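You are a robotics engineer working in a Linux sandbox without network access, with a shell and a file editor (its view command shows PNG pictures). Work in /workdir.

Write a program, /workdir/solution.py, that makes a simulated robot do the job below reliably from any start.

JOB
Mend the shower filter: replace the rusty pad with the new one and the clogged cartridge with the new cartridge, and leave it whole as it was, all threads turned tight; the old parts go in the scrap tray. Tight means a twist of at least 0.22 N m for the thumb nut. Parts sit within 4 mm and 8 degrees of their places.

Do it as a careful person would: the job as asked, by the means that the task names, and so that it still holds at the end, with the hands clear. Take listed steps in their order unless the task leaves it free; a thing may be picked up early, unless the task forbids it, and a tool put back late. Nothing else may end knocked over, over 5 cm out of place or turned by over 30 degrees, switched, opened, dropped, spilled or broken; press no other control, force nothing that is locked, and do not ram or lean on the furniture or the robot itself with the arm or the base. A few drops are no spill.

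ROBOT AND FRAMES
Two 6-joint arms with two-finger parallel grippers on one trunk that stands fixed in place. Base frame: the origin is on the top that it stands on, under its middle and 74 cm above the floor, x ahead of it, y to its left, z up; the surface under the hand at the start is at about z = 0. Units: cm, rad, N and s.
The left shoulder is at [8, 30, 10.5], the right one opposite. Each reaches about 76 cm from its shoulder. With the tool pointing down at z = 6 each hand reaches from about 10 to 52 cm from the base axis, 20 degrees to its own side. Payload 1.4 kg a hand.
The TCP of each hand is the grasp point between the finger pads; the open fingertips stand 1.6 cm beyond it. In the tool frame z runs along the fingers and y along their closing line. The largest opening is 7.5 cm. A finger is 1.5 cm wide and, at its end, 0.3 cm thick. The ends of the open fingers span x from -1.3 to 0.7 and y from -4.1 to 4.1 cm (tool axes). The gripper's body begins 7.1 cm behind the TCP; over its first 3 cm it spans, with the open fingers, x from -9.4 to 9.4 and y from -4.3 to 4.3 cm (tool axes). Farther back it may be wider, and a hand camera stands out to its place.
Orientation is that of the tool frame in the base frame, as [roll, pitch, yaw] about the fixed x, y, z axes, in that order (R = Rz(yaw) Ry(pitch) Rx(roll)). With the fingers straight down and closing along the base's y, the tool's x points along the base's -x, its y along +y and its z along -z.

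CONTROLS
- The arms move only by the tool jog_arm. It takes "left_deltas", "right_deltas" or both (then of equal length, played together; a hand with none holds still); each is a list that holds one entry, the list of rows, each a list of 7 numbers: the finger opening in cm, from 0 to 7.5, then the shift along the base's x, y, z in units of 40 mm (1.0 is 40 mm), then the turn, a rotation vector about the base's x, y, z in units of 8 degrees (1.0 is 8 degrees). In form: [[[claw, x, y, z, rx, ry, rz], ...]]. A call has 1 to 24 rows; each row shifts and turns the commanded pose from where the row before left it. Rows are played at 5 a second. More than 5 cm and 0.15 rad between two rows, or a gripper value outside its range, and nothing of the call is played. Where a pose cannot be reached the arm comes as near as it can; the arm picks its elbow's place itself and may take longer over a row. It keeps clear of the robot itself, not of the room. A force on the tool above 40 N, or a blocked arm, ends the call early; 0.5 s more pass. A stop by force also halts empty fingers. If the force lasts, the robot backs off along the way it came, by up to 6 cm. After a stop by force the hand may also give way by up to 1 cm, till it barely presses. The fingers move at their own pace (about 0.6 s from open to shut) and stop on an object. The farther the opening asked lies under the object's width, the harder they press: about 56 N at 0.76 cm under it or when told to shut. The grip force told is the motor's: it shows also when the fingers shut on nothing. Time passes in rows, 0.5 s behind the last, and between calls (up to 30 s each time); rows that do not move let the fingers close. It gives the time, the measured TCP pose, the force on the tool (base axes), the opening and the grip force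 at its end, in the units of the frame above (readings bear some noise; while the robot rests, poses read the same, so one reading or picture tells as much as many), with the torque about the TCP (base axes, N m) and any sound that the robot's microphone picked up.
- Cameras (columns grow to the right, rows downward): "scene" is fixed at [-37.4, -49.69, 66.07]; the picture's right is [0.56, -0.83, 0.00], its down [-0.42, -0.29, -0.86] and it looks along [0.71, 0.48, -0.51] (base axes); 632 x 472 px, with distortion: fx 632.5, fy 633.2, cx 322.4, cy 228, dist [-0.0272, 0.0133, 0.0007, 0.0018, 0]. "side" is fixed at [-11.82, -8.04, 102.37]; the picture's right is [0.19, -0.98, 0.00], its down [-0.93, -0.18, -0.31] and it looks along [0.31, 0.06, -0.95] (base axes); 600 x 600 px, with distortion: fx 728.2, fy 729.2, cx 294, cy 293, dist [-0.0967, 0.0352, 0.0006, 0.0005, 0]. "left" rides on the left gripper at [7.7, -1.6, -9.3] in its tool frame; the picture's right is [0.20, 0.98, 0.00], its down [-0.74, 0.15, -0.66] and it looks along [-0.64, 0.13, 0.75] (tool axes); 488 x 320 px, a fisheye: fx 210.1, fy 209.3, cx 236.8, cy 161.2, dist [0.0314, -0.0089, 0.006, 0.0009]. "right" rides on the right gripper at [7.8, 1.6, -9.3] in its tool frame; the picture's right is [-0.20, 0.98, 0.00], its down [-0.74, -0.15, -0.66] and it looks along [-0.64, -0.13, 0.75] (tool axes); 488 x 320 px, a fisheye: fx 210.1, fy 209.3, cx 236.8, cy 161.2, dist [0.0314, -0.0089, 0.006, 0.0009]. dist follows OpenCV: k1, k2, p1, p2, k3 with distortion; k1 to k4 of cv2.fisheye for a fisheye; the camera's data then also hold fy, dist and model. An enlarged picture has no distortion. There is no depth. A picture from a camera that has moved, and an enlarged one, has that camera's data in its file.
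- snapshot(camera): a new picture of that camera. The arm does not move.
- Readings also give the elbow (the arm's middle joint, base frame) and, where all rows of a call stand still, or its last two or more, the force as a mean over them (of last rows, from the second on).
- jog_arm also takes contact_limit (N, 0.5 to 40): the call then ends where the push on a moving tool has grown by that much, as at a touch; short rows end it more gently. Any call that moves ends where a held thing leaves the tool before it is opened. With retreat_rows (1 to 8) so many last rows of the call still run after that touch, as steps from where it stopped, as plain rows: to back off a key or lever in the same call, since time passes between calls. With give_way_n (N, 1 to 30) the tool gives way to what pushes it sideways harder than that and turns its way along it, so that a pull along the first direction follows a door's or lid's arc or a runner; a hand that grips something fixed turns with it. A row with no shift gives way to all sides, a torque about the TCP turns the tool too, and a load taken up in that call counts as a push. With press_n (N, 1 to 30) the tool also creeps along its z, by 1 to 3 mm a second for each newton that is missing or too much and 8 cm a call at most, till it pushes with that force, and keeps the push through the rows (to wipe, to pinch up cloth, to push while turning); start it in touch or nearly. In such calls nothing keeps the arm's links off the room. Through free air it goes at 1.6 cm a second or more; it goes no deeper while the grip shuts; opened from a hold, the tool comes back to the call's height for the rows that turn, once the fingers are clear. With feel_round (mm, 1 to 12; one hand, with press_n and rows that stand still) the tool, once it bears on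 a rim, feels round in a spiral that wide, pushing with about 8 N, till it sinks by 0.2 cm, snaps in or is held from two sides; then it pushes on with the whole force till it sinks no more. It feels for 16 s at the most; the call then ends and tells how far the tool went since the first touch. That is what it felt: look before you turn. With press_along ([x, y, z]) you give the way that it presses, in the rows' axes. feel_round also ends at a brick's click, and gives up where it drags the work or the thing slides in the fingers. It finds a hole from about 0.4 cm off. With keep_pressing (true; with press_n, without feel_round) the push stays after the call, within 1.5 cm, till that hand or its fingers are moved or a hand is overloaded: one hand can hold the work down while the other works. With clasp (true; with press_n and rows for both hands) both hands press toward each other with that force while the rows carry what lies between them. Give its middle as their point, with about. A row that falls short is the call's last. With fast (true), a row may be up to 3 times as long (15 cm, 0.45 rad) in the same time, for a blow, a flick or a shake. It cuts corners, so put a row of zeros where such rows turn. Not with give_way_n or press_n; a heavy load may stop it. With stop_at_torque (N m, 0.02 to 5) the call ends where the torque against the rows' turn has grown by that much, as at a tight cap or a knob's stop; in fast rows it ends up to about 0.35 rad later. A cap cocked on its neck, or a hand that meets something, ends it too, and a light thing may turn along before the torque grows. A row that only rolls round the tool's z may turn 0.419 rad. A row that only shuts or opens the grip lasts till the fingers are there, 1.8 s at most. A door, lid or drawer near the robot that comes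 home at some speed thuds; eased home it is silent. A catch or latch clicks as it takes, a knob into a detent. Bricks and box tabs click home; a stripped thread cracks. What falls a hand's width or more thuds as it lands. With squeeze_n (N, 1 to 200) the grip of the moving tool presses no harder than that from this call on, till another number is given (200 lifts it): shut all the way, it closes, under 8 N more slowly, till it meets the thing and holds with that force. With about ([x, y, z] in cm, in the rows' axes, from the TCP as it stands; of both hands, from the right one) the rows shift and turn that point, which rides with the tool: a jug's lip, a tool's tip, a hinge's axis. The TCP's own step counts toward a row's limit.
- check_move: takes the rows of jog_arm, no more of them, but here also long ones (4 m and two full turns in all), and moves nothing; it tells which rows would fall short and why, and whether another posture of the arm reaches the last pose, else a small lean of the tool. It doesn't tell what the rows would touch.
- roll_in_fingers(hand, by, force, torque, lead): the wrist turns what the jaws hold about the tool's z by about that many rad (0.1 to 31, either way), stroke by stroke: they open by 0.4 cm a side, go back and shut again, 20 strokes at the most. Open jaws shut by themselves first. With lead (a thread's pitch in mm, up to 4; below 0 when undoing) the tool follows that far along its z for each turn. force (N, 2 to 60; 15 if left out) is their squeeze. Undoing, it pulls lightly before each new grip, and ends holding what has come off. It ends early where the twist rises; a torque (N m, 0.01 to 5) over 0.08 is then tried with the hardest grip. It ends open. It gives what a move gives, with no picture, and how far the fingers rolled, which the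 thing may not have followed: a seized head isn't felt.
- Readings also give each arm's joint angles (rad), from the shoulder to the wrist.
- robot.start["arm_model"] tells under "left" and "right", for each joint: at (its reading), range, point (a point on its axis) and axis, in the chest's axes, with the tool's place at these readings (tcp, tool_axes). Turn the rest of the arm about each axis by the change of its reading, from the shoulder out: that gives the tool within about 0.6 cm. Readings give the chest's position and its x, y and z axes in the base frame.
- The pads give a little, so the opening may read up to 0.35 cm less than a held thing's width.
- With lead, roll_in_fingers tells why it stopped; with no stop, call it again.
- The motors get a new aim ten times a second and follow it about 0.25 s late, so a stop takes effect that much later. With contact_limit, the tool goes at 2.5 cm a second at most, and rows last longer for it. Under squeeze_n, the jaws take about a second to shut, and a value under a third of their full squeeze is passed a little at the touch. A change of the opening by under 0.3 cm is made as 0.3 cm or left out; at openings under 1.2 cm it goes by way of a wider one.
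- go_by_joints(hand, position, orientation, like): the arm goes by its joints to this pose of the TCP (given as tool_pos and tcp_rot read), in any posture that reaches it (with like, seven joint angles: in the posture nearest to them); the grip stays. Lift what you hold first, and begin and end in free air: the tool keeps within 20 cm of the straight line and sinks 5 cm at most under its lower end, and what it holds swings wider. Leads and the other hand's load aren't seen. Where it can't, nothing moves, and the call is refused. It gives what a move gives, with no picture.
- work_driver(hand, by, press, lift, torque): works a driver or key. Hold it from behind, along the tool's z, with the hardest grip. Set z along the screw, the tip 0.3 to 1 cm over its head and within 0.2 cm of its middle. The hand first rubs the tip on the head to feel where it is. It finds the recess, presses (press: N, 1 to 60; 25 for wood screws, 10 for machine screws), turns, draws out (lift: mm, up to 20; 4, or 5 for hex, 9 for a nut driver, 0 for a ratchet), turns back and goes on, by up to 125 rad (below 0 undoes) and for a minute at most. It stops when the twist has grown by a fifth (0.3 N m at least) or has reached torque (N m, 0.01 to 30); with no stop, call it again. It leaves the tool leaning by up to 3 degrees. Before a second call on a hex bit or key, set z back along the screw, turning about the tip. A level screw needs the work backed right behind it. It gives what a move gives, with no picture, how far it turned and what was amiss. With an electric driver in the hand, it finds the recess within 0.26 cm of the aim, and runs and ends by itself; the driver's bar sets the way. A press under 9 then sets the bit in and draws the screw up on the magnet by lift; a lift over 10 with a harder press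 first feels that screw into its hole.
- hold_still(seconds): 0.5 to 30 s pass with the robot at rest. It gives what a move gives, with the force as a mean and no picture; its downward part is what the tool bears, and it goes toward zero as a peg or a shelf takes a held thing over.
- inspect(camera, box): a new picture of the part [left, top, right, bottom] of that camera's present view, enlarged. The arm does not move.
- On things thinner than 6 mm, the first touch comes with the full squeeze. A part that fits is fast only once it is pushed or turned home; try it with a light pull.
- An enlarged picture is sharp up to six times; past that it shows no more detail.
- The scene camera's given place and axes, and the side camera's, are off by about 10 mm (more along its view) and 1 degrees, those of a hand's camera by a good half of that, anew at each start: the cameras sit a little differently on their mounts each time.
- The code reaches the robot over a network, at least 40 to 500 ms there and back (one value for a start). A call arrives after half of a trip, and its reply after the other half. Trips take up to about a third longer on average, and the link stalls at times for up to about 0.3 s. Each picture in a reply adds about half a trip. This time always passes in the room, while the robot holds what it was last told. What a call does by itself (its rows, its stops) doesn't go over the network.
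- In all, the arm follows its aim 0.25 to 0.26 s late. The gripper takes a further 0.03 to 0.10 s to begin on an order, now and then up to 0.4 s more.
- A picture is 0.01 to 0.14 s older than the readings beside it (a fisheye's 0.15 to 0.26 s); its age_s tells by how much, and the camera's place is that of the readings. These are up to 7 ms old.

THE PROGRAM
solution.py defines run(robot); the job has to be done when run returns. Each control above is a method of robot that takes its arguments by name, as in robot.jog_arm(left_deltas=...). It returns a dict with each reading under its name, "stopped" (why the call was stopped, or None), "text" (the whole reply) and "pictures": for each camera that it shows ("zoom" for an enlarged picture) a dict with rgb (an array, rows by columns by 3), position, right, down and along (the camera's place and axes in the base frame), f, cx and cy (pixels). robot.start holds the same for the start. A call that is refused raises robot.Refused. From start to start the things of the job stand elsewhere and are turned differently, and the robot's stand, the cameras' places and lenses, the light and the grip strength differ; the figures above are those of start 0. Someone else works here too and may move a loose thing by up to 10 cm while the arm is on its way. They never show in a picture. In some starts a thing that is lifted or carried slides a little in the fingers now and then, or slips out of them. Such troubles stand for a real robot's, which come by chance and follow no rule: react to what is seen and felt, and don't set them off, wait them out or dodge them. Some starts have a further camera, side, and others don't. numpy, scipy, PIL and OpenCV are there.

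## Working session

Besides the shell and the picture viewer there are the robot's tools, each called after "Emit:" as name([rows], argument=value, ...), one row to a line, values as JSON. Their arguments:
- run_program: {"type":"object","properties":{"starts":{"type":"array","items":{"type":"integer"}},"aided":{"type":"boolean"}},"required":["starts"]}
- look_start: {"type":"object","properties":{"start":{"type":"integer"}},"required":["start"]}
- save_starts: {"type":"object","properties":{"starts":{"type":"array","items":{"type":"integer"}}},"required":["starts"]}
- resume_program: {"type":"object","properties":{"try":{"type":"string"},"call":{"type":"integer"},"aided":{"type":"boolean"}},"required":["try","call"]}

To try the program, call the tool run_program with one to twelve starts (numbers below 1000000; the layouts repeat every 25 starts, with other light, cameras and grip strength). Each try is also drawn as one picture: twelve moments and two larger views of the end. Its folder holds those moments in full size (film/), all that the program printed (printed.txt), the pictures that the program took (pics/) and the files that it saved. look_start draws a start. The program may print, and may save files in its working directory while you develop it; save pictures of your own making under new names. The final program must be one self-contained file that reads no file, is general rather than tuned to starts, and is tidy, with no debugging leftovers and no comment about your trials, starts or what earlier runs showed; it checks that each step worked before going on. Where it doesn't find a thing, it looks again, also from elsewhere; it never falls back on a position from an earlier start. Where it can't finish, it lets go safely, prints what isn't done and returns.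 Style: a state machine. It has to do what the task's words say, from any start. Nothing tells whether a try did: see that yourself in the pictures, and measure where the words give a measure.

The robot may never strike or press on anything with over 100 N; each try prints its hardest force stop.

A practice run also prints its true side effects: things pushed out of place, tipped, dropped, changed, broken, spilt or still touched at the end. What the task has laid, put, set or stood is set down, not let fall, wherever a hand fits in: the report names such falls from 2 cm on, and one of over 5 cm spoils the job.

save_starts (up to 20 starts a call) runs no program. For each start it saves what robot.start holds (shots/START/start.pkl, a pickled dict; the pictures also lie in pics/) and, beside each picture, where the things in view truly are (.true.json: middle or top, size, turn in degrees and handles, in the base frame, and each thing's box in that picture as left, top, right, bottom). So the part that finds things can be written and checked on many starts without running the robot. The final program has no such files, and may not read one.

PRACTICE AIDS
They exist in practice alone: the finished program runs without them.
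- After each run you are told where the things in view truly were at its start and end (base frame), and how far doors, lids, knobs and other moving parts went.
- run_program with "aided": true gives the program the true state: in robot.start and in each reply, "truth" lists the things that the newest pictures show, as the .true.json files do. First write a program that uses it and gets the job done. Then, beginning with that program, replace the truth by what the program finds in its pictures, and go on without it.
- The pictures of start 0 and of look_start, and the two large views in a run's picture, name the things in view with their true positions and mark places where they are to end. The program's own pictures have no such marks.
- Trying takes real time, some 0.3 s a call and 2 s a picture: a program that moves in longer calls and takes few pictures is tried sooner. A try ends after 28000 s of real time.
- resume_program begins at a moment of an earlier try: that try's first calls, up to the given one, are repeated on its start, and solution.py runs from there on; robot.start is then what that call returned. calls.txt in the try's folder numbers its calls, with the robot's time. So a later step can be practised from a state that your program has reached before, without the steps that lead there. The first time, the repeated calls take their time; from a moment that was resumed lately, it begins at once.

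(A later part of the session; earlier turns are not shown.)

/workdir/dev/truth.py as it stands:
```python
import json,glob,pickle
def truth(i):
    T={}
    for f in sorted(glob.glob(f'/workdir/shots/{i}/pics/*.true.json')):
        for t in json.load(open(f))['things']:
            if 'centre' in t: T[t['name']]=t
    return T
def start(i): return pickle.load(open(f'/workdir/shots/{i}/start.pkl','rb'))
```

```bash
cd /workdir; python -c "
import sys; sys.path.insert(0,'dev')
from truth import *
import numpy as np, cv2
for name,cam,rng,cols in [('sceneA','scene',range(0,9),3),('sceneB','scene',range(9,18),3),('sideA','side',range(0,9),3)]:
    ims=[start(i)['pictures'][cam]['rgb'] for i in rng]
    rows=[np.hstack(ims[k:k+cols]) for k in range(0,len(ims),cols)]
    cv2.imwrite(f'view/{name}.png',np.vstack(rows)[...,::-1])
for i in range(40):
    s=start(i); print(i,s['pictures']['side']['position'],s['pictures']['side']['f'],s['pictures']['side']['rgb'].shape, s['pictures']['left']['f'],s['pictures']['left']['cx'],s['pictures']['left']['rgb'].shape)
"
```

```text
0 [-11.82  -8.04 102.37] 728.2 (600, 600, 3) 210.1 236.8 (320, 488, 3)
1 [ 18.08 -12.88 138.29] 736.4 (600, 600, 3) 210.1 236.8 (320, 488, 3)
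2 [  1.13 -13.41 106.2 ] 522.8 (600, 600, 3) 210.1 236.8 (320, 488, 3)
3 [-90.84  65.11 137.16] 736.4 (600, 600, 3) 210.1 236.8 (320, 488, 3)
4 [ 18.2    8.93 107.7 ] 618.4 (600, 600, 3) 210.1 236.8 (320, 488, 3)
5 [ 31.43  22.97 139.88] 736.4 (600, 600, 3) 210.1 236.8 (320, 488, 3)
6 [ 41.87   3.67 104.32] 642.0 (600, 600, 3) 210.1 236.8 (320, 488, 3)
7 [-16.33   1.96 139.04] 723.3 (600, 600, 3) 210.1 236.8 (320, 488, 3)
8 [ 34.85 -13.54 108.93] 645.8 (600, 600, 3) 210.1 236.8 (320, 488, 3)
9 [-22.74  34.35 138.7 ] 736.4 (600, 600, 3) 210.1 236.8 (320, 488, 3)
10 [ 21.97 -32.2  144.43] 714.2 (600, 600, 3) 210.1 236.8 (320, 488, 3)
11 [ 10.98 -21.71 102.39] 584.2 (600, 600, 3) 210.1 236.8 (320, 488, 3)
12 [ -6.84   0.19 107.11] 598.3 (600, 600, 3) 210.1 236.8 (320, 488, 3)
13 [-29.06  29.42 138.95] 736.4 (600, 600, 3) 210.1 236.8 (320, 488, 3)
14 [ 41.37  -9.14 109.33] 669.7 (600, 600, 3) 210.1 236.8 (320, 488, 3)
15 [ -8.1   -5.25 104.9 ] 625.3 (600, 600, 3) 210.1 236.8 (320, 488, 3)
16 [  5.32  15.49 107.12] 525.0 (600, 600, 3) 210.1 236.8 (320, 488, 3)
17 [ 29.89  19.96 147.41] 736.4 (600, 600, 3) 210.1 236.8 (320, 488, 3)
18 [ 22.75   3.63 109.44] 519.9 (600, 600, 3) 210.1 236.8 (320, 488, 3)
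19 [-19.85   0.22 139.57] 736.4 (600, 600, 3) 210.1 236.8 (320, 488, 3)
20 [-16.35  -6.47 100.01] 719.6 (600, 600, 3) 210.1 236.8 (320, 488, 3)
21 [  2.2   -9.15 106.15] 661.8 (600, 600, 3) 210.1 236.8 (320, 488, 3)
22 [ -7.4  -15.6  107.43] 579.4 (600, 600, 3) 210.1 236.8 (320, 488, 3)
23 [ -1.47   3.92 112.04] 536.7 (600, 600, 3) 210.1 236.8 (320, 488, 3)
24 [-17.97   1.17 110.58] 663.8 (600, 600, 3) 210.1 236.8 (320, 488, 3)
25 [ -2.55   7.02 104.99] 736.4 (600, 600, 3) 210.1 236.8 (320, 488, 3)
26 [ 13.2   -7.53 102.74] 542.7 (600, 600, 3) 210.1 236.8 (320, 488, 3)
27 [  1.48  -3.71 108.25] 501.0 (600, 600, 3) 210.1 236.8 (320, 488, 3)
28 [-18.74  -1.47 110.07] 678.9 (600, 600, 3) 210.1 236.8 (320, 488, 3)
29 [  2.58  -5.34 104.5 ] 567.5 (600, 600, 3) 210.1 236.8 (320, 488, 3)
30 [ 32.98 -24.8  105.9 ] 555.5 (600, 600, 3) 210.1 236.8 (320, 488, 3)
31 [ -9.08 -15.93 100.16] 736.4 (600, 600, 3) 210.1 236.8 (320, 488, 3)
32 [ 25.63  14.47 107.48] 510.0 (600, 600, 3) 210.1 236.8 (320, 488, 3)
33 [  2.55 -16.6  105.35] 557.1 (600, 600, 3) 210.1 236.8 (320, 488, 3)
34 [ 23.25 -10.36 111.95] 530.2 (600, 600, 3) 210.1 236.8 (320, 488, 3)
35 [ 14.36  11.18 113.92] 535.5 (600, 600, 3) 210.1 236.8 (320, 488, 3)
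36 [-3.0000e-02  7.6400e+00  1.0254e+02] 623.6 (600, 600, 3) 210.1 236.8 (320, 488, 3)
37 [-27.73  20.16 136.5 ] 736.4 (600, 600, 3) 210.1 236.8 (320, 488, 3)
38 [-13.38 -14.86 106.37] 667.0 (600, 600, 3) 210.1 236.8 (320, 488, 3)
39 [ 34.17  -2.8  146.58] 736.4 (600, 600, 3) 210.1 236.8 (320, 488, 3)
```

View /workdir/view/sceneA.png

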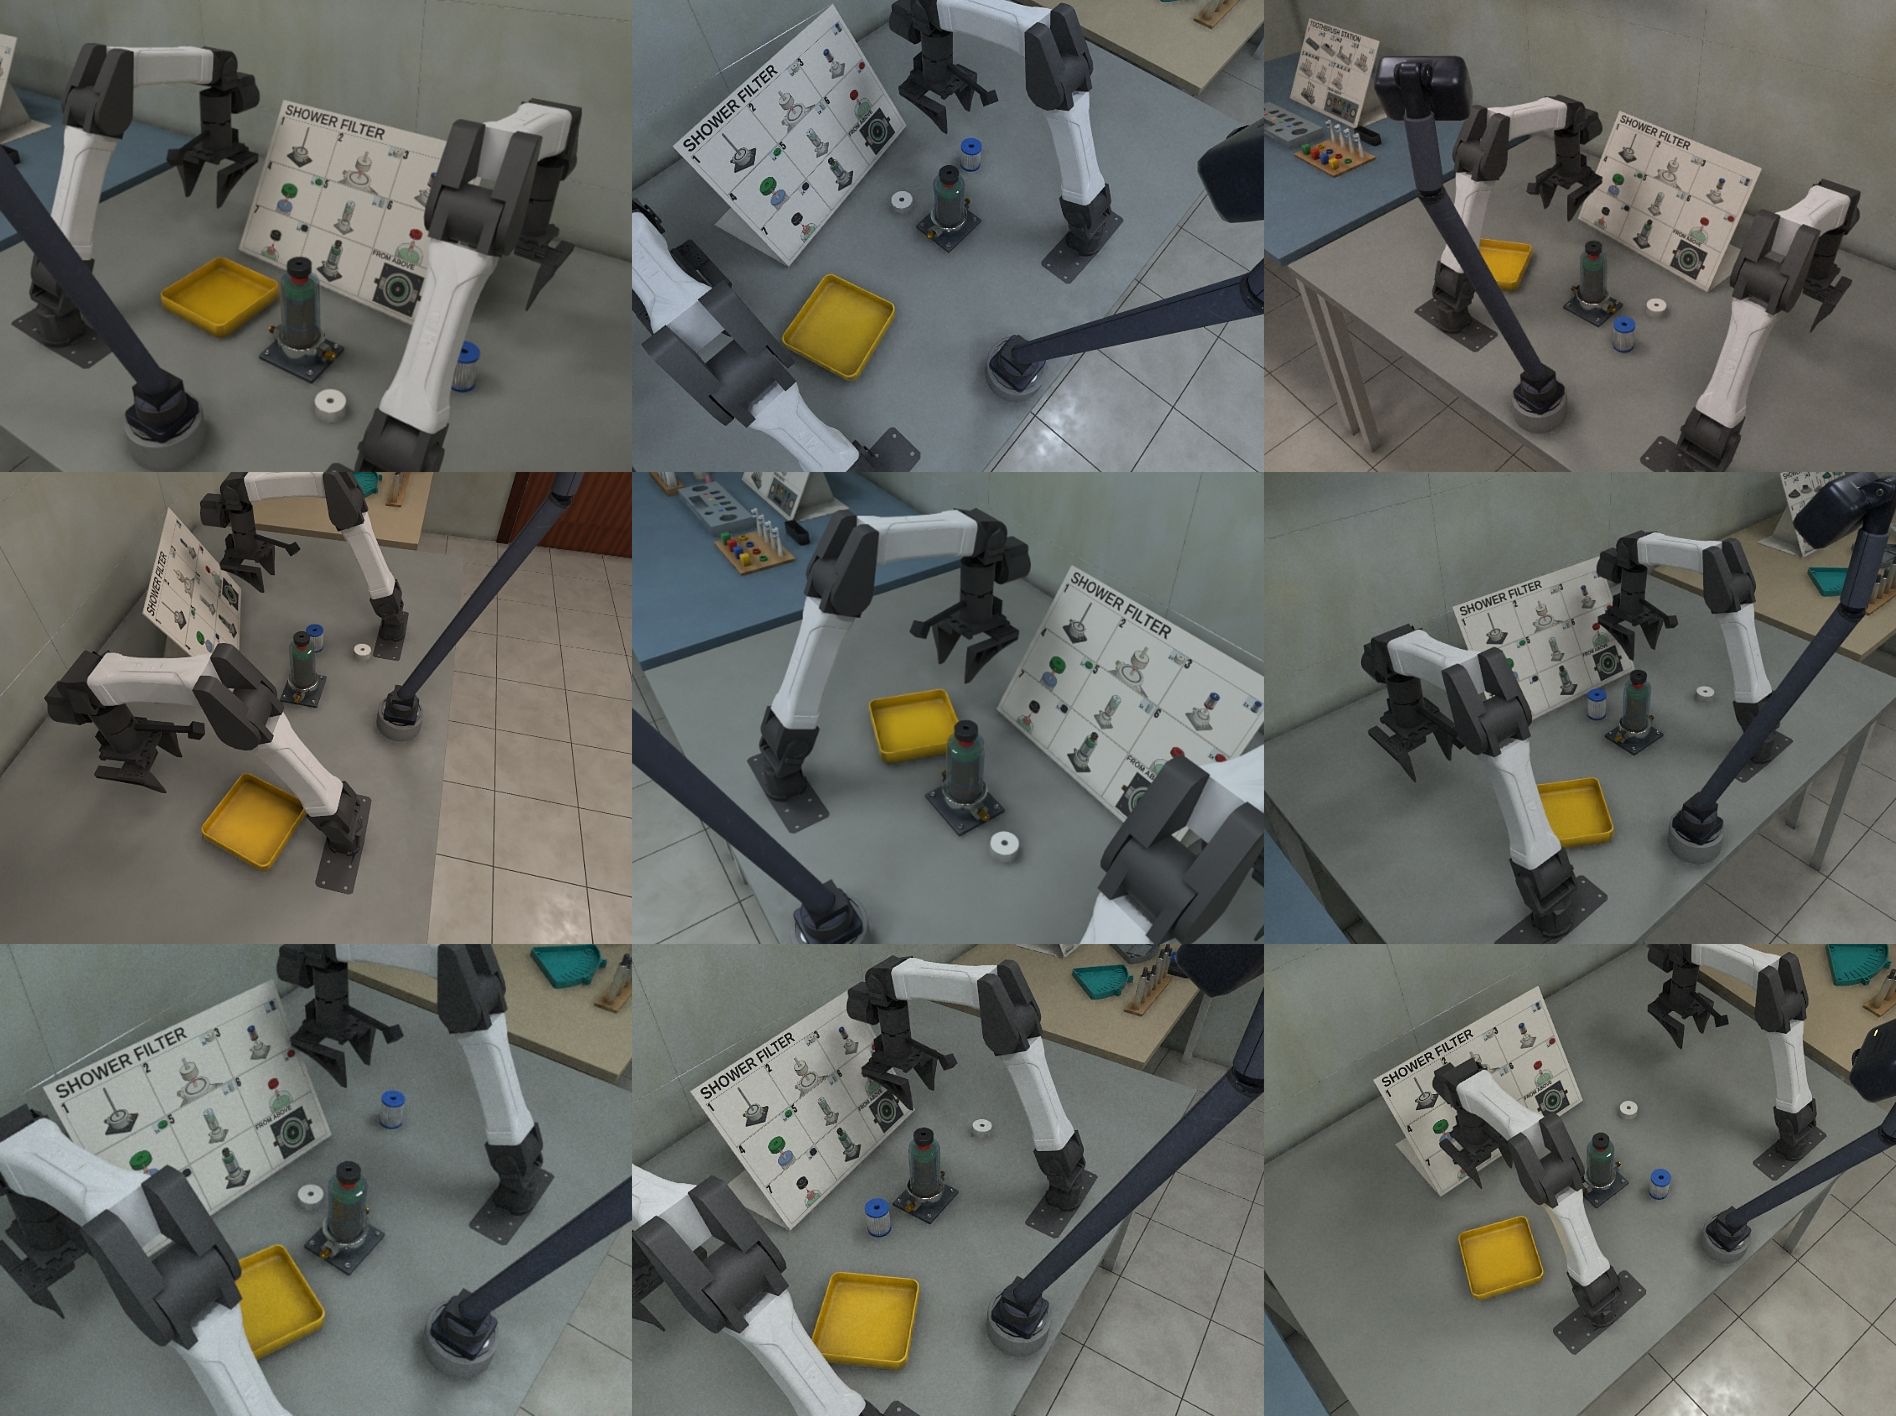

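View /workdir/view/sideA.png

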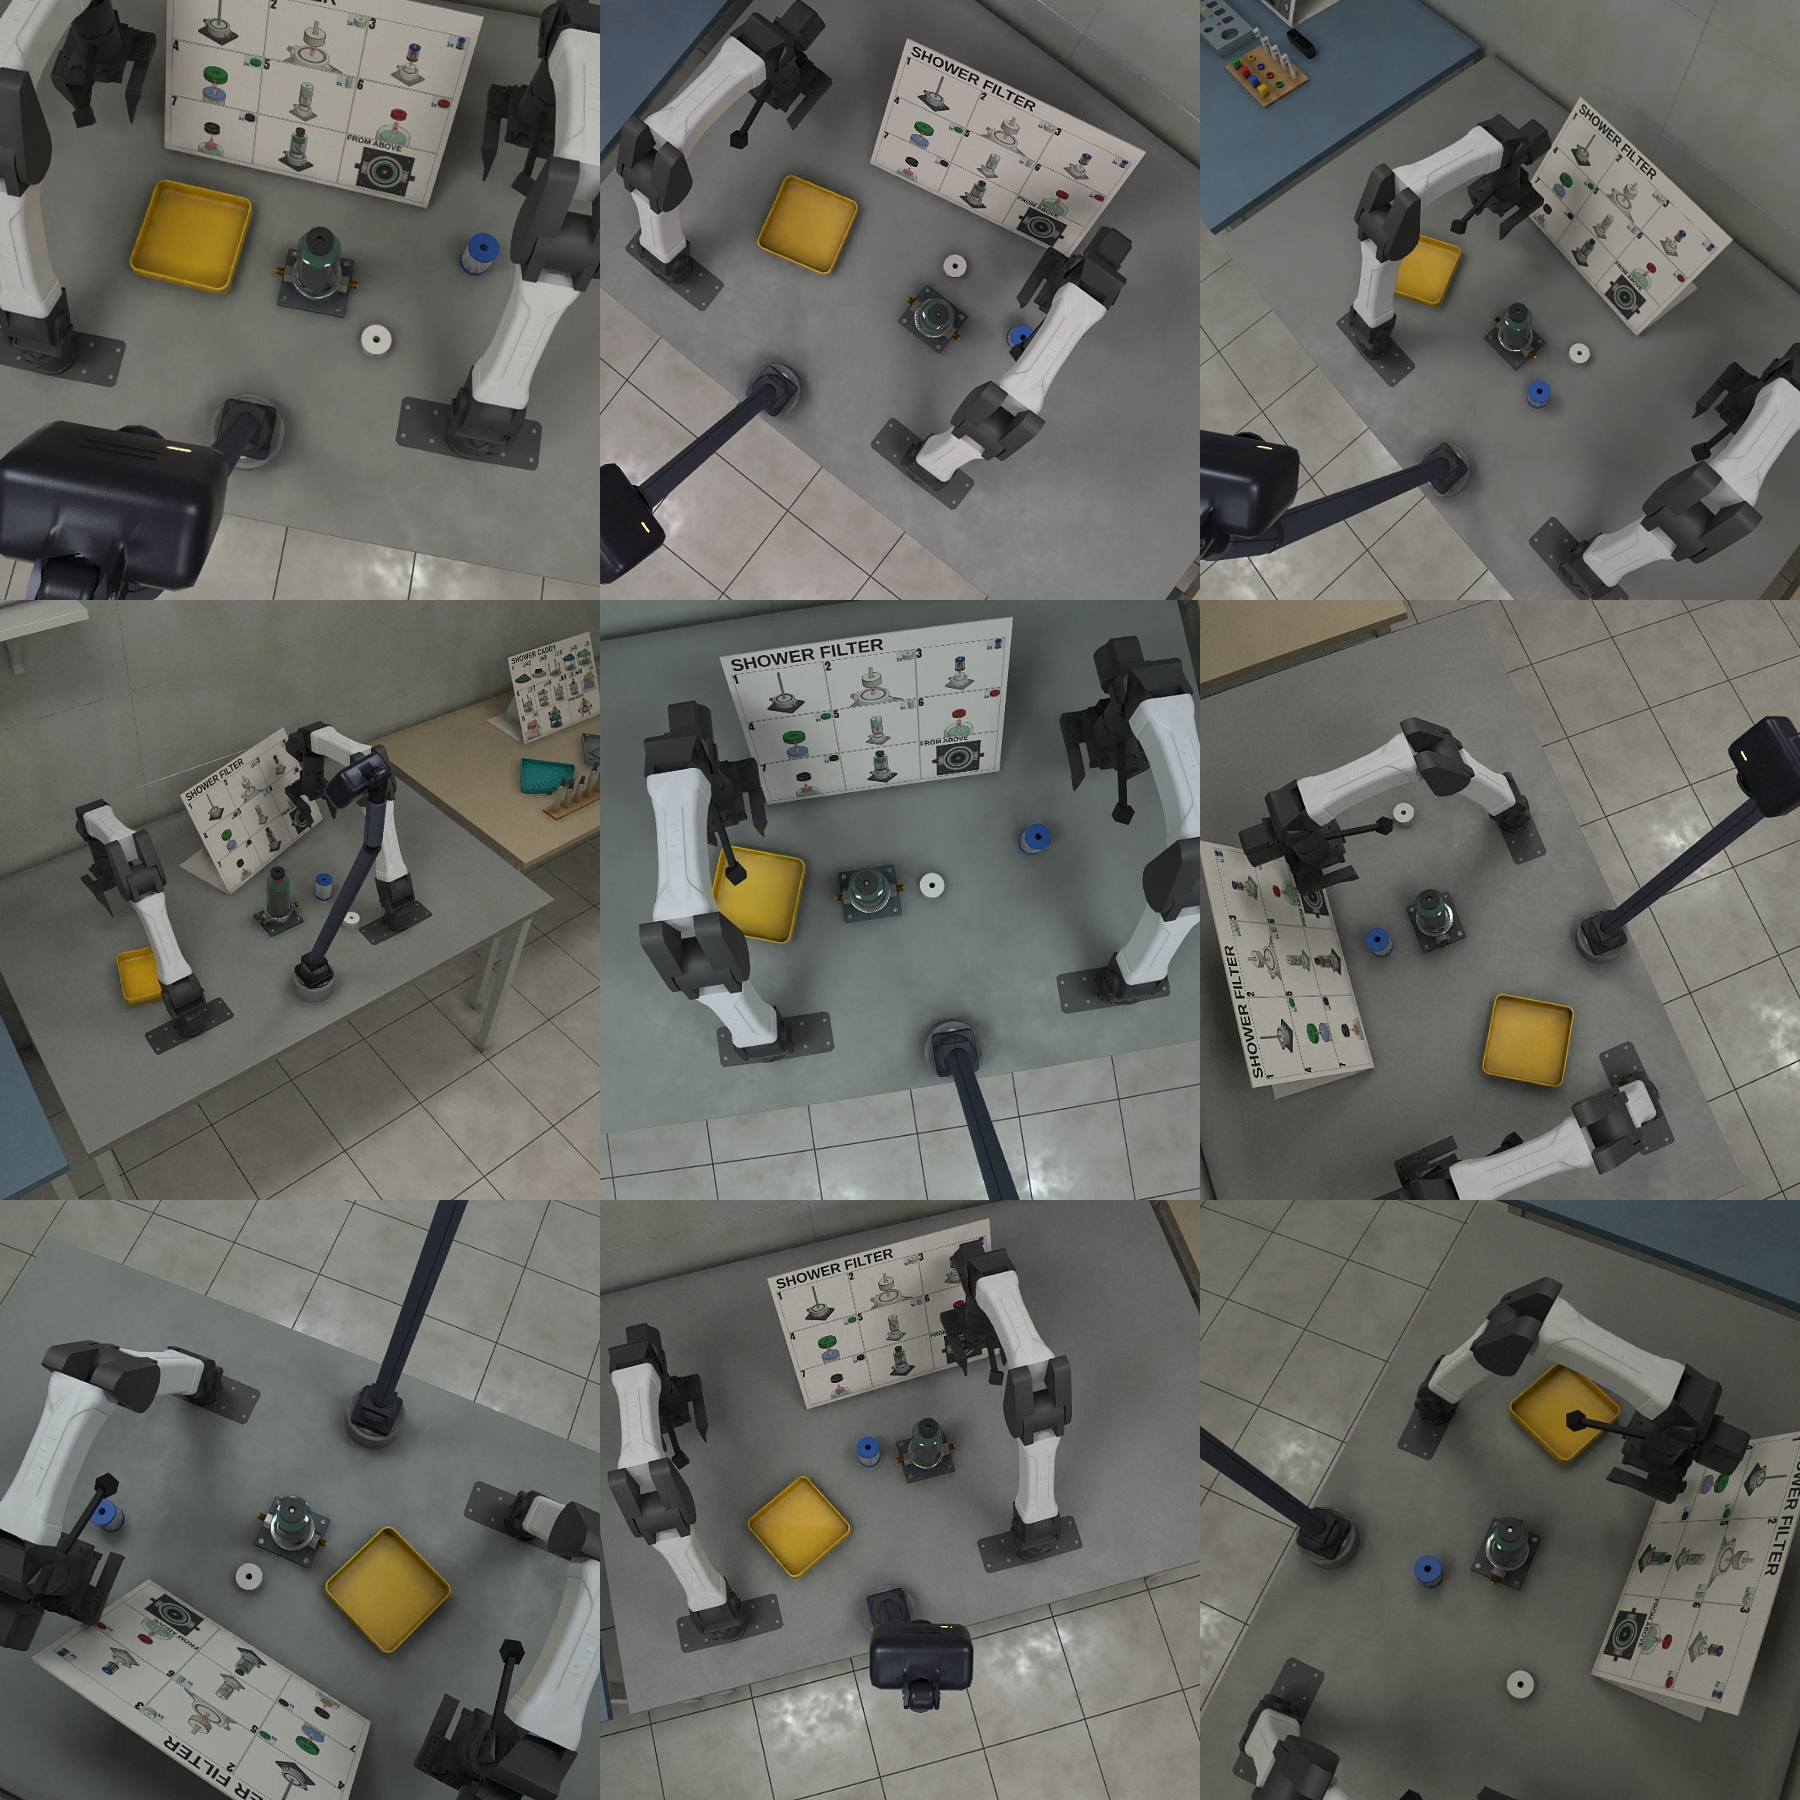

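```bash
cd /workdir; cat > solution.py <<'E'
import numpy as np, cv2
def run(robot):
    print([m for m in dir(robot) if not m.startswith('_')])
    for n,(cam,box) in enumerate([('scene',[255,250,355,390]),('scene',[270,250,330,310]),('scene',[255,320,355,390]),('side',[165,0,330,110]),('side',[320,0,485,120]),('side',[165,90,330,200]),('side',[320,100,485,210]),('side',[270,215,370,325]),('scene',[440,335,490,400]),('scene',[305,380,355,430]),('side',[450,225,510,285])]):
        r=robot.inspect(camera=cam,box=box)
        p=r['pictures']['zoom']
        print(r['text'])
        print({a:(b.shape if a=='rgb' else b) for a,b in p.items()})
E
```

```text
(no output)
```

Emit:
run_program(starts=[0], aided=true)

```text
start 0: the program ran to its end; ended at 2 s after 11 calls; force stops 0; side effects: none; picture: runs/003_start0/film.png
truly, at the start (base frame, cm): new pad middle [16.3, -15.0, 1.0], turned -114.0 degrees; new cartridge middle [31.5, -27.7, 3.0], turned -142.0 degrees; spreader disc middle [23.5, -5.0, 12.6], turned -90.0 degrees; filter bell middle [23.5, -5.0, 9.1], turned -90.0 degrees; sealing ring middle [23.5, -5.0, 14.6], turned -90.0 degrees; thumb nut middle [23.5, -5.0, 16.0], turned -90.0 degrees; rusty pad middle [23.5, -5.0, 5.0], turned -90.0 degrees; clogged cartridge middle [23.5, -5.0, 9.0], turned -90.0 degrees; scrap tray top [26.6, 14.3, 0.4], turned -93.0 degrees; scrap tray middle [26.6, 14.3, 1.5], turned -93.0 degrees; leaflet middle [49.4, 1.1, 13.3], turned -93.0 degrees
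truly, at the end (base frame, cm): new pad middle [16.3, -15.0, 1.0], turned -114.0 degrees; new cartridge middle [31.5, -27.7, 3.0], turned -142.0 degrees; spreader disc middle [23.5, -5.0, 12.6], turned -90.0 degrees; filter bell middle [23.5, -5.0, 9.1], turned -90.0 degrees; sealing ring middle [23.5, -5.0, 14.6], turned -90.0 degrees; thumb nut middle [23.5, -5.0, 16.0], turned -90.0 degrees; rusty pad middle [23.5, -5.0, 5.0], turned -90.0 degrees; clogged cartridge middle [23.5, -5.0, 9.0], turned -90.0 degrees; scrap tray top [26.6, 14.3, 0.4], turned -93.0 degrees; scrap tray middle [26.6, 14.3, 1.5], turned -93.0 degrees; leaflet middle [49.4, 1.1, 13.3], turned -93.0 degrees
1, 'cx': 426.3, 'cy': -564.9, 'age_s': 0.016, 'rgb': (472, 632, 3)}
3.57 times; it has an f, cx and cy of its own
{'position': array([-11.82,  -8.04, 102.37]), 'right': array([ 0.1945, -0.9809,  0.    ]), 'down': array([-0.9315, -0.1847, -0.3133]), 'along': array([ 0.3073,  0.0609, -0.9496]), 'f': 2600.3, 'cx': 469.7, 'cy': 1138.7, 'age_s': 0.022, 'rgb': (600, 600, 3)}
3.55 times; it has an f, cx and cy of its own
{'position': array([-11.82,  -8.04, 102.37]), 'right': array([ 0.1945, -0.9809,  0.    ]), 'down': array([-0.9315, -0.1847, -0.3133]), 'along': array([ 0.3073,  0.0609, -0.9496]), 'f': 2585.9, 'cx': -92.9, 'cy': 1132.4, 'age_s': 0.035, 'rgb': (600, 600, 3)}
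3.60 times; it has an f, cx and cy of its own
{'position': array([-11.82,  -8.04, 102.37]), 'right': array([ 0.1945, -0.9809,  0.    ]), 'down': array([-0.9315, -0.1847, -0.3133]), 'along': array([ 0.3073,  0.0609, -0.9496]), 'f': 2621.4, 'cx': 469.5, 'cy': 836.4, 'age_s': 0.014, 'rgb': (600, 600, 3)}
3.58 times; it has an f, cx and cy of its own
{'position': array([-11.82,  -8.04, 102.37]), 'right': array([ 0.1945, -0.9809,  0.    ]), 'down': array([-0.9315, -0.1847, -0.3133]), 'along': array([ 0.3073,  0.0609, -0.9496]), 'f': 2609.5, 'cx': -93.5, 'cy': 798.6, 'age_s': 0.037, 'rgb': (600, 600, 3)}
5.45 times; it has an f, cx and cy of its own
{'position': array([-11.82,  -8.04, 102.37]), 'right': array([ 0.1945, -0.9809,  0.    ]), 'down': array([-0.9315, -0.1847, -0.3133]), 'along': array([ 0.3073,  0.0609, -0.9496]), 'f': 3971.6, 'cx': 157.6, 'cy': 425.5, 'age_s': 0.046, 'rgb': (600, 600, 3)}
7.25 times; it has an f, cx and cy of its own
{'position': array([-37.4 , -49.69,  66.07]), 'right': array([ 0.564 , -0.8258,  0.    ]), 'down': array([-0.4216, -0.2879, -0.8599]), 'along': array([ 0.7101,  0.485 , -0.5105]), 'f': 4584.1, 'cx': -718.4, 'cy': -775.1, 'age_s': 0.018, 'rgb': (472, 632, 3)}
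9.40 times; it has an f, cx and cy of its own
{'position': array([-37.4 , -49.69,  66.07]), 'right': array([ 0.564 , -0.8258,  0.    ]), 'down': array([-0.4216, -0.2879, -0.8599]), 'along': array([ 0.7101,  0.485 , -0.5105]), 'f': 5948.6, 'cx': 245.2, 'cy': -1429.1, 'age_s': 0.017, 'rgb': (472, 632, 3)}
9.80 times; it has an f, cx and cy of its own
{'position': array([-11.82,  -8.04, 102.37]), 'right': array([ 0.1945, -0.9809,  0.    ]), 'down': array([-0.9315, -0.1847, -0.3133]), 'along': array([ 0.3073,  0.0609, -0.9496]), 'f': 7134.6, 'cx': -1535.0, 'cy': 675.1, 'age_s': 0.047, 'rgb': (600, 600, 3)}
```

```bash
cd /workdir; ls -R runs/003_start0; head -5 runs/003_start0/printed.txt; cat runs/003_start0/calls.txt; python -c "
import cv2,glob,numpy as np
fs=sorted(glob.glob('runs/003_start0/pics/*zoom*.png'))
I=[cv2.imread(f) for f in fs]
cv2.imwrite('view/a.png',np.vstack([np.hstack(I[3:5]),np.hstack(I[5:7])]))
cv2.imwrite('view/b.png',np.vstack([np.hstack(I[0:3]),np.hstack([I[8],I[9],cv2.resize(I[7],(632,472))])]))
"
```

```text
runs/003_start0:
calls.txt
film
film.png
pics
printed.txt
solution.py

runs/003_start0/film:
00_0s.png
01_0s.png
02_0s.png
03_0s.png
04_0s.png
05_0s.png
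06_2s.png
07_2s.png
08_2s.png
09_2s.png
10_2s.png
11_2s.png

runs/003_start0/pics:
000_left.json
000_left.png
000_right.json
000_right.png
000_scene.json
000_scene.png
000_side.json
000_side.png
001_zoom.json
001_zoom.png
002_zoom.json
002_zoom.png
003_zoom.json
003_zoom.png
004_zoom.json
004_zoom.png
005_zoom.json
005_zoom.png
006_zoom.json
006_zoom.png
007_zoom.json
007_zoom.png
008_zoom.json
008_zoom.png
009_zoom.json
009_zoom.png
010_zoom.json
010_zoom.png
011_zoom.json
011_zoom.png
['Refused', 'start']
3.37 times; it has an f, cx and cy of its own
{'position': array([-37.4 , -49.69,  66.07]), 'right': array([ 0.564 , -0.8258,  0.    ]), 'down': array([-0.4216, -0.2879, -0.8599]), 'along': array([ 0.7101,  0.485 , -0.5105]), 'f': 2132.7, 'cx': 374.9, 'cy': -74.3, 'age_s': 0.038, 'rgb': (472, 632, 3)}
7.88 times; it has an f, cx and cy of its own
{'position': array([-37.4 , -49.69,  66.07]), 'right': array([ 0.564 , -0.8258,  0.    ]), 'down': array([-0.4216, -0.2879, -0.8599]), 'along': array([ 0.7101,  0.485 , -0.5105]), 'f': 4982.2, 'cx': 492.9, 'cy': -173.4, 'age_s': 0.037, 'rgb': (472, 632, 3)}
1 0.1 s inspect
2 0.3 s inspect
3 0.5 s inspect
4 0.7 s inspect
5 0.8 s inspect
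6 1.0 s inspect
7 1.2 s inspect
8 1.4 s inspect
9 1.6 s inspect
10 1.8 s inspect
11 2.0 s inspect
```

View /workdir/view/a.png

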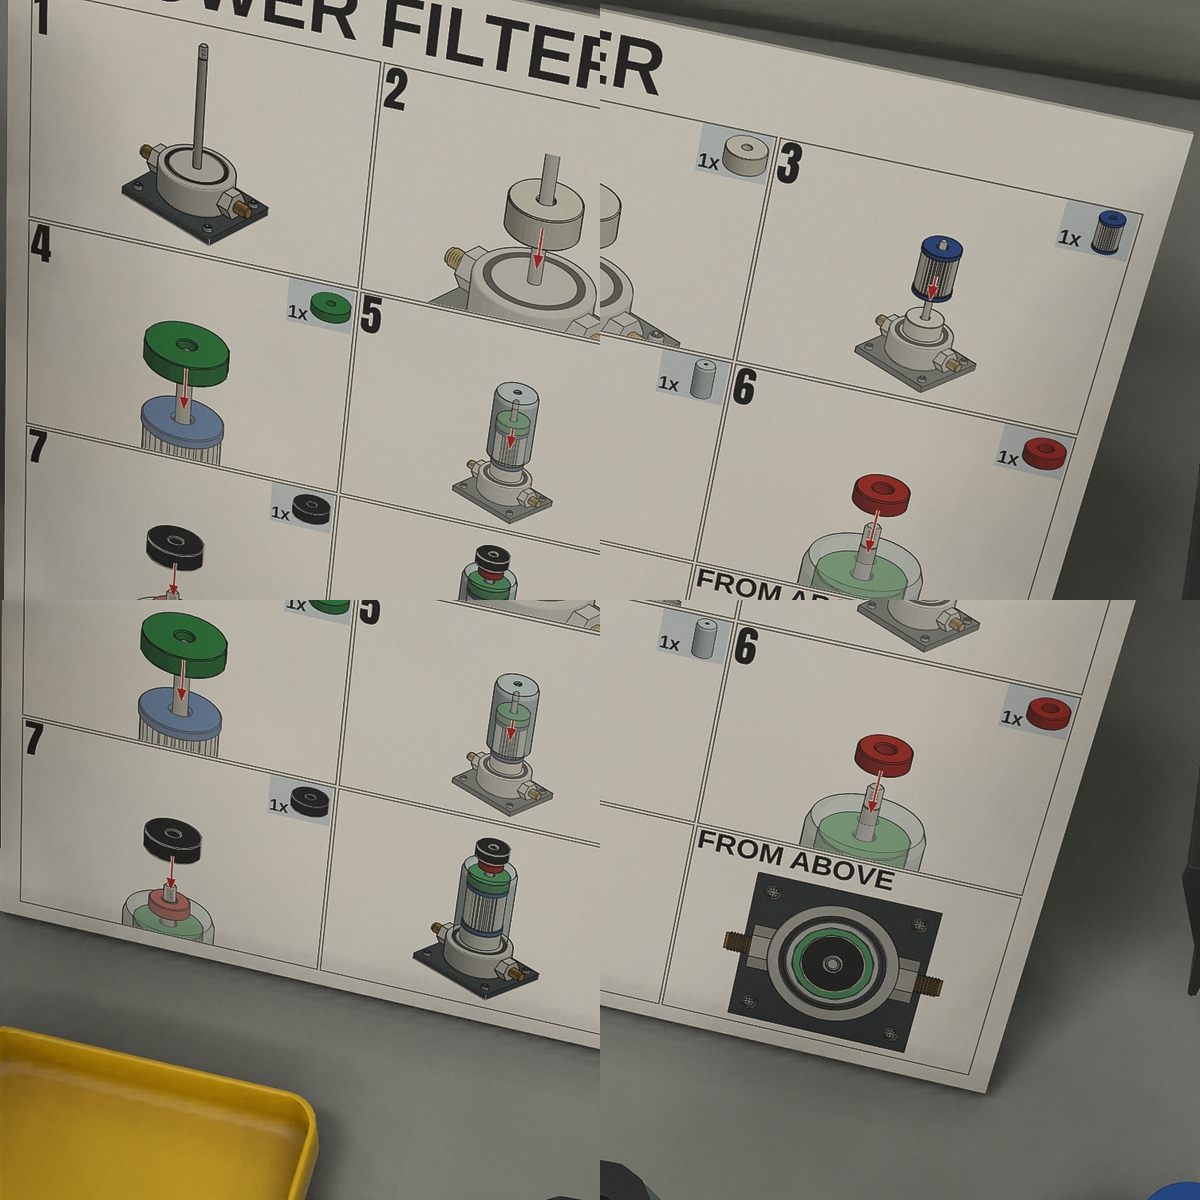

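View /workdir/view/b.png

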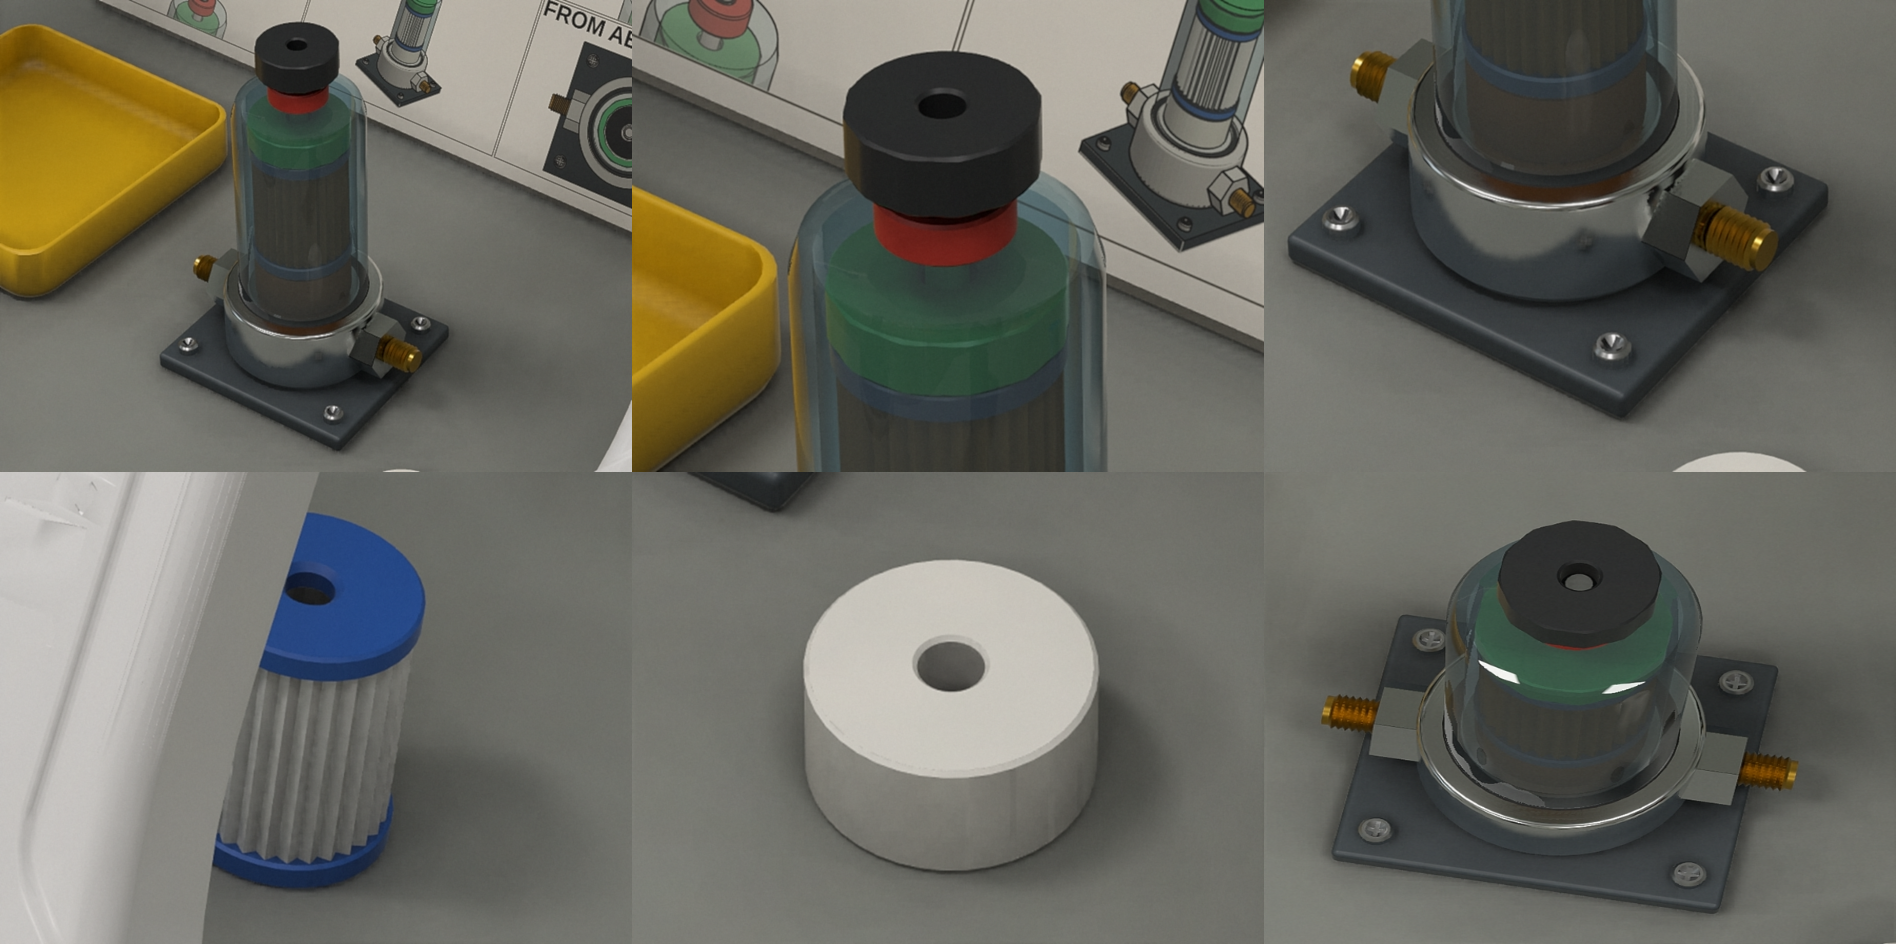

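```bash
cd /workdir; cat > solution.py <<'E'
import numpy as np, cv2, os, sys, time
from scipy.spatial.transform import Rotation as Rot
def proj(p,X):
    d=np.asarray(X)-p['position']; return np.array([p['cx']+p['f']*(d@p['right'])/(d@p['along']),p['cy']+p['f']*(d@p['down'])/(d@p['along'])])
def run(robot):
    print(os.getcwd(), os.path.exists('/workdir/dev/truth.py'))
    sc=robot.start['pictures']['scene']
    def jog(rows,**k):
        t=time.time()
        r=robot.jog_arm(left_deltas=[rows],**k)
        print('%.1f'%(time.time()-t),r['t'],r['left_tool_pos'],r['left_tcp_rot'],r['left_force'],r['left_width'],list(r['pictures']),r['stopped'])
        return r
    r=jog([[7.5,0,0,0,0,0,0]])
    print(r['text']); print(list(r))
    r=jog([[7.5,0,0,0,0,0,0]])
    r=jog([[7.5,0,0,1,0,0,0]]*3)
    r=jog([[7.5,0,0,0,0,0,0]])
    r=jog([[7.5,-1,0,0,0,0,0]]*3)
    r=jog([[7.5,0,-1,0,0,0,0]]*5)
    for k in range(8): r=jog([[7.5,0.025,0,0,0,0,0]])
    for k in range(12): r=jog([[7.5,-0.025,0,0,0,0,0]])
    for k in range(8): r=jog([[7.5,0,0.025,0,0,0,0]])
    for k in range(8): r=jog([[7.5,0,0,-0.025,0,0,0]])
    def shot():
        c=proj(sc,np.array(r['left_tool_pos'])+[0,0,7])
        robot.inspect(camera='scene',box=[int(c[0]-100),int(c[1]-75),int(c[0]+100),int(c[1]+75)])
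    shot()
    r=jog([[7.5,0,0,0,0,0,34.3/8/5]]*5); shot()
    r=jog([[7.5,0,0,0,0,0,-90/8/12]]*12); shot()
    r=jog([[2.6,0,0,0,0,0,0]]*3); shot()
    robot.snapshot(camera='left')
    z=robot.inspect(camera='left',box=[144,60,344,220]); print(z['text'],{a:(b.shape if a=='rgb' else b) for a,b in z['pictures']['zoom'].items()})
    z=robot.inspect(camera='left',box=[0,0,488,320]); print(z['text'],{a:(b.shape if a=='rgb' else b) for a,b in z['pictures']['zoom'].items()})
    z=robot.inspect(camera='left',box=[340,20,420,72]); print(z['text'],{a:(b.shape if a=='rgb' else b) for a,b in z['pictures']['zoom'].items()})
    r=jog([[0,0,0,0,0,0,0]]*3); shot()
    z=robot.inspect(camera='left',box=[144,60,344,220])
E
```

```text
(no output)
```

Emit:
run_program(starts=[0])

```text
start 0: the program ran to its end; ended at 46 s after 56 calls; force stops 0; side effects: none; picture: runs/004_start0/film.png
truly, at the start (base frame, cm): new pad middle [16.3, -15.0, 1.0], turned -114.0 degrees; new cartridge middle [31.5, -27.7, 3.0], turned -142.0 degrees; spreader disc middle [23.5, -5.0, 12.6], turned -90.0 degrees; filter bell middle [23.5, -5.0, 9.1], turned -90.0 degrees; sealing ring middle [23.5, -5.0, 14.6], turned -90.0 degrees; thumb nut middle [23.5, -5.0, 16.0], turned -90.0 degrees; rusty pad middle [23.5, -5.0, 5.0], turned -90.0 degrees; clogged cartridge middle [23.5, -5.0, 9.0], turned -90.0 degrees; scrap tray top [26.6, 14.3, 0.4], turned -93.0 degrees; scrap tray middle [26.6, 14.3, 1.5], turned -93.0 degrees; leaflet middle [49.4, 1.1, 13.3], turned -93.0 degrees
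truly, at the end (base frame, cm): new pad middle [16.3, -15.0, 1.0], turned -114.0 degrees; new cartridge middle [31.5, -27.7, 3.0], turned -142.0 degrees; spreader disc middle [23.5, -5.0, 12.6], turned -90.0 degrees; filter bell middle [23.5, -5.0, 9.1], turned -90.0 degrees; sealing ring middle [23.5, -5.0, 14.6], turned -90.0 degrees; thumb nut middle [23.5, -5.0, 16.0], turned -90.0 degrees; rusty pad middle [23.5, -5.0, 5.0], turned -90.0 degrees; clogged cartridge middle [23.5, -5.0, 9.0], turned -90.0 degrees; scrap tray top [26.6, 14.3, 0.4], turned -93.0 degrees; scrap tray middle [26.6, 14.3, 1.5], turned -93.0 degrees; leaflet middle [49.4, 1.1, 13.3], turned -93.0 degrees
.6 25.1 [27.39, 9.65, 14.99] [-3.135, -0.019, 3.141] [0.4, -0.2, 1.3] 7.49 [] None
0.6 26.1 [27.4, 9.69, 15.04] [-3.133, -0.019, -3.14] [1.5, -2.0, 1.4] 7.49 [] None
0.5 26.9 [27.36, 9.73, 15.01] [-3.135, -0.019, -3.14] [0.7, -0.5, 0.4] 7.49 [] None
0.5 27.8 [27.34, 9.84, 14.97] [-3.135, -0.019, -3.138] [0.3, -1.1, 0.4] 7.49 [] None
0.9 28.6 [27.37, 9.89, 14.96] [-3.135, -0.021, -3.14] [0.6, -1.2, 1.3] 7.49 [] None
0.6 29.4 [27.41, 9.96, 15.05] [-3.133, -0.017, -3.14] [1.0, -1.1, 1.0] 7.49 [] None
0.5 30.3 [27.45, 10.03, 15.0] [-3.133, -0.017, -3.14] [0.7, -0.6, 1.4] 7.49 [] None
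0.5 31.1 [27.31, 10.12, 14.85] [-3.136, -0.021, -3.14] [-0.7, 0.2, 0.4] 7.49 [] None
0.6 31.9 [27.34, 10.1, 14.8] [-3.135, -0.019, -3.14] [1.4, -1.1, 0.2] 7.49 [] None
0.6 32.8 [27.36, 10.08, 14.81] [-3.135, -0.019, -3.14] [2.1, -0.9, 0.2] 7.49 [] None
1.0 33.6 [27.37, 10.18, 14.63] [-3.135, -0.021, -3.14] [0.4, -0.1, 0.4] 7.49 [] None
0.7 34.5 [27.38, 10.17, 14.63] [-3.135, -0.019, -3.14] [1.3, -0.3, 0.5] 7.49 [] None
0.7 35.3 [27.39, 10.11, 14.51] [-3.133, -0.019, -3.14] [0.8, -1.1, -0.1] 7.49 [] None
0.7 36.1 [27.4, 10.11, 14.46] [-3.133, -0.019, -3.14] [1.0, -0.4, 0.7] 7.49 [] None
0.7 36.9 [27.34, 10.19, 14.26] [-3.135, -0.019, -3.14] [0.6, -0.4, 0.8] 7.49 [] None
1.4 38.8 [27.37, 10.17, 14.24] [-3.14, -0.016, -2.552] [0.7, 0.1, 1.3] 7.49 [] None
2.4 42.0 [27.44, 10.44, 14.4] [-3.131, -0.005, 2.185] [-0.4, 1.3, 0.3] 7.49 [] None
1.2 43.6 [27.37, 10.54, 14.42] [-3.129, -0.011, 2.173] [-0.6, 1.6, -1.3] 2.6 [] None
2.09 times; it has an f, cx and cy of its own {'position': array([21.85, 15.96, 23.85]), 'right': array([ 0.6912,  0.7226, -0.0084]), 'down': array([ 0.5542, -0.5226,  0.6479]), 'along': array([ 0.4638, -0.4525, -0.7616]), 'f': 438.3, 'cx': 223.4, 'cy': 300.4, 'age_s': 0.249, 'rgb': (488, 488, 3)}
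0.54 times; it has an f, cx and cy of its own {'position': array([21.85, 15.96, 23.85]), 'right': array([ 0.6912,  0.7226, -0.0084]), 'down': array([ 0.5542, -0.5226,  0.6479]), 'along': array([ 0.4638, -0.4525, -0.7616]), 'f': 113.8, 'cx': 243.8, 'cy': 243.8, 'age_s': 0.262, 'rgb': (488, 488, 3)}
2.68 times; it has an f, cx and cy of its own {'position': array([21.85, 15.96, 23.85]), 'right': array([ 0.6912,  0.7226, -0.0084]), 'down': array([ 0.5542, -0.5226,  0.6479]), 'along': array([ 0.4638, -0.4525, -0.7616]), 'f': 563.8, 'cx': -318.9, 'cy': 694.2, 'age_s': 0.251, 'rgb': (488, 488, 3)}
1.0 45.9 [27.37, 10.52, 14.42] [-3.135, -0.01, 2.173] [-0.4, 1.5, -0.5] 0.0 [] None
```

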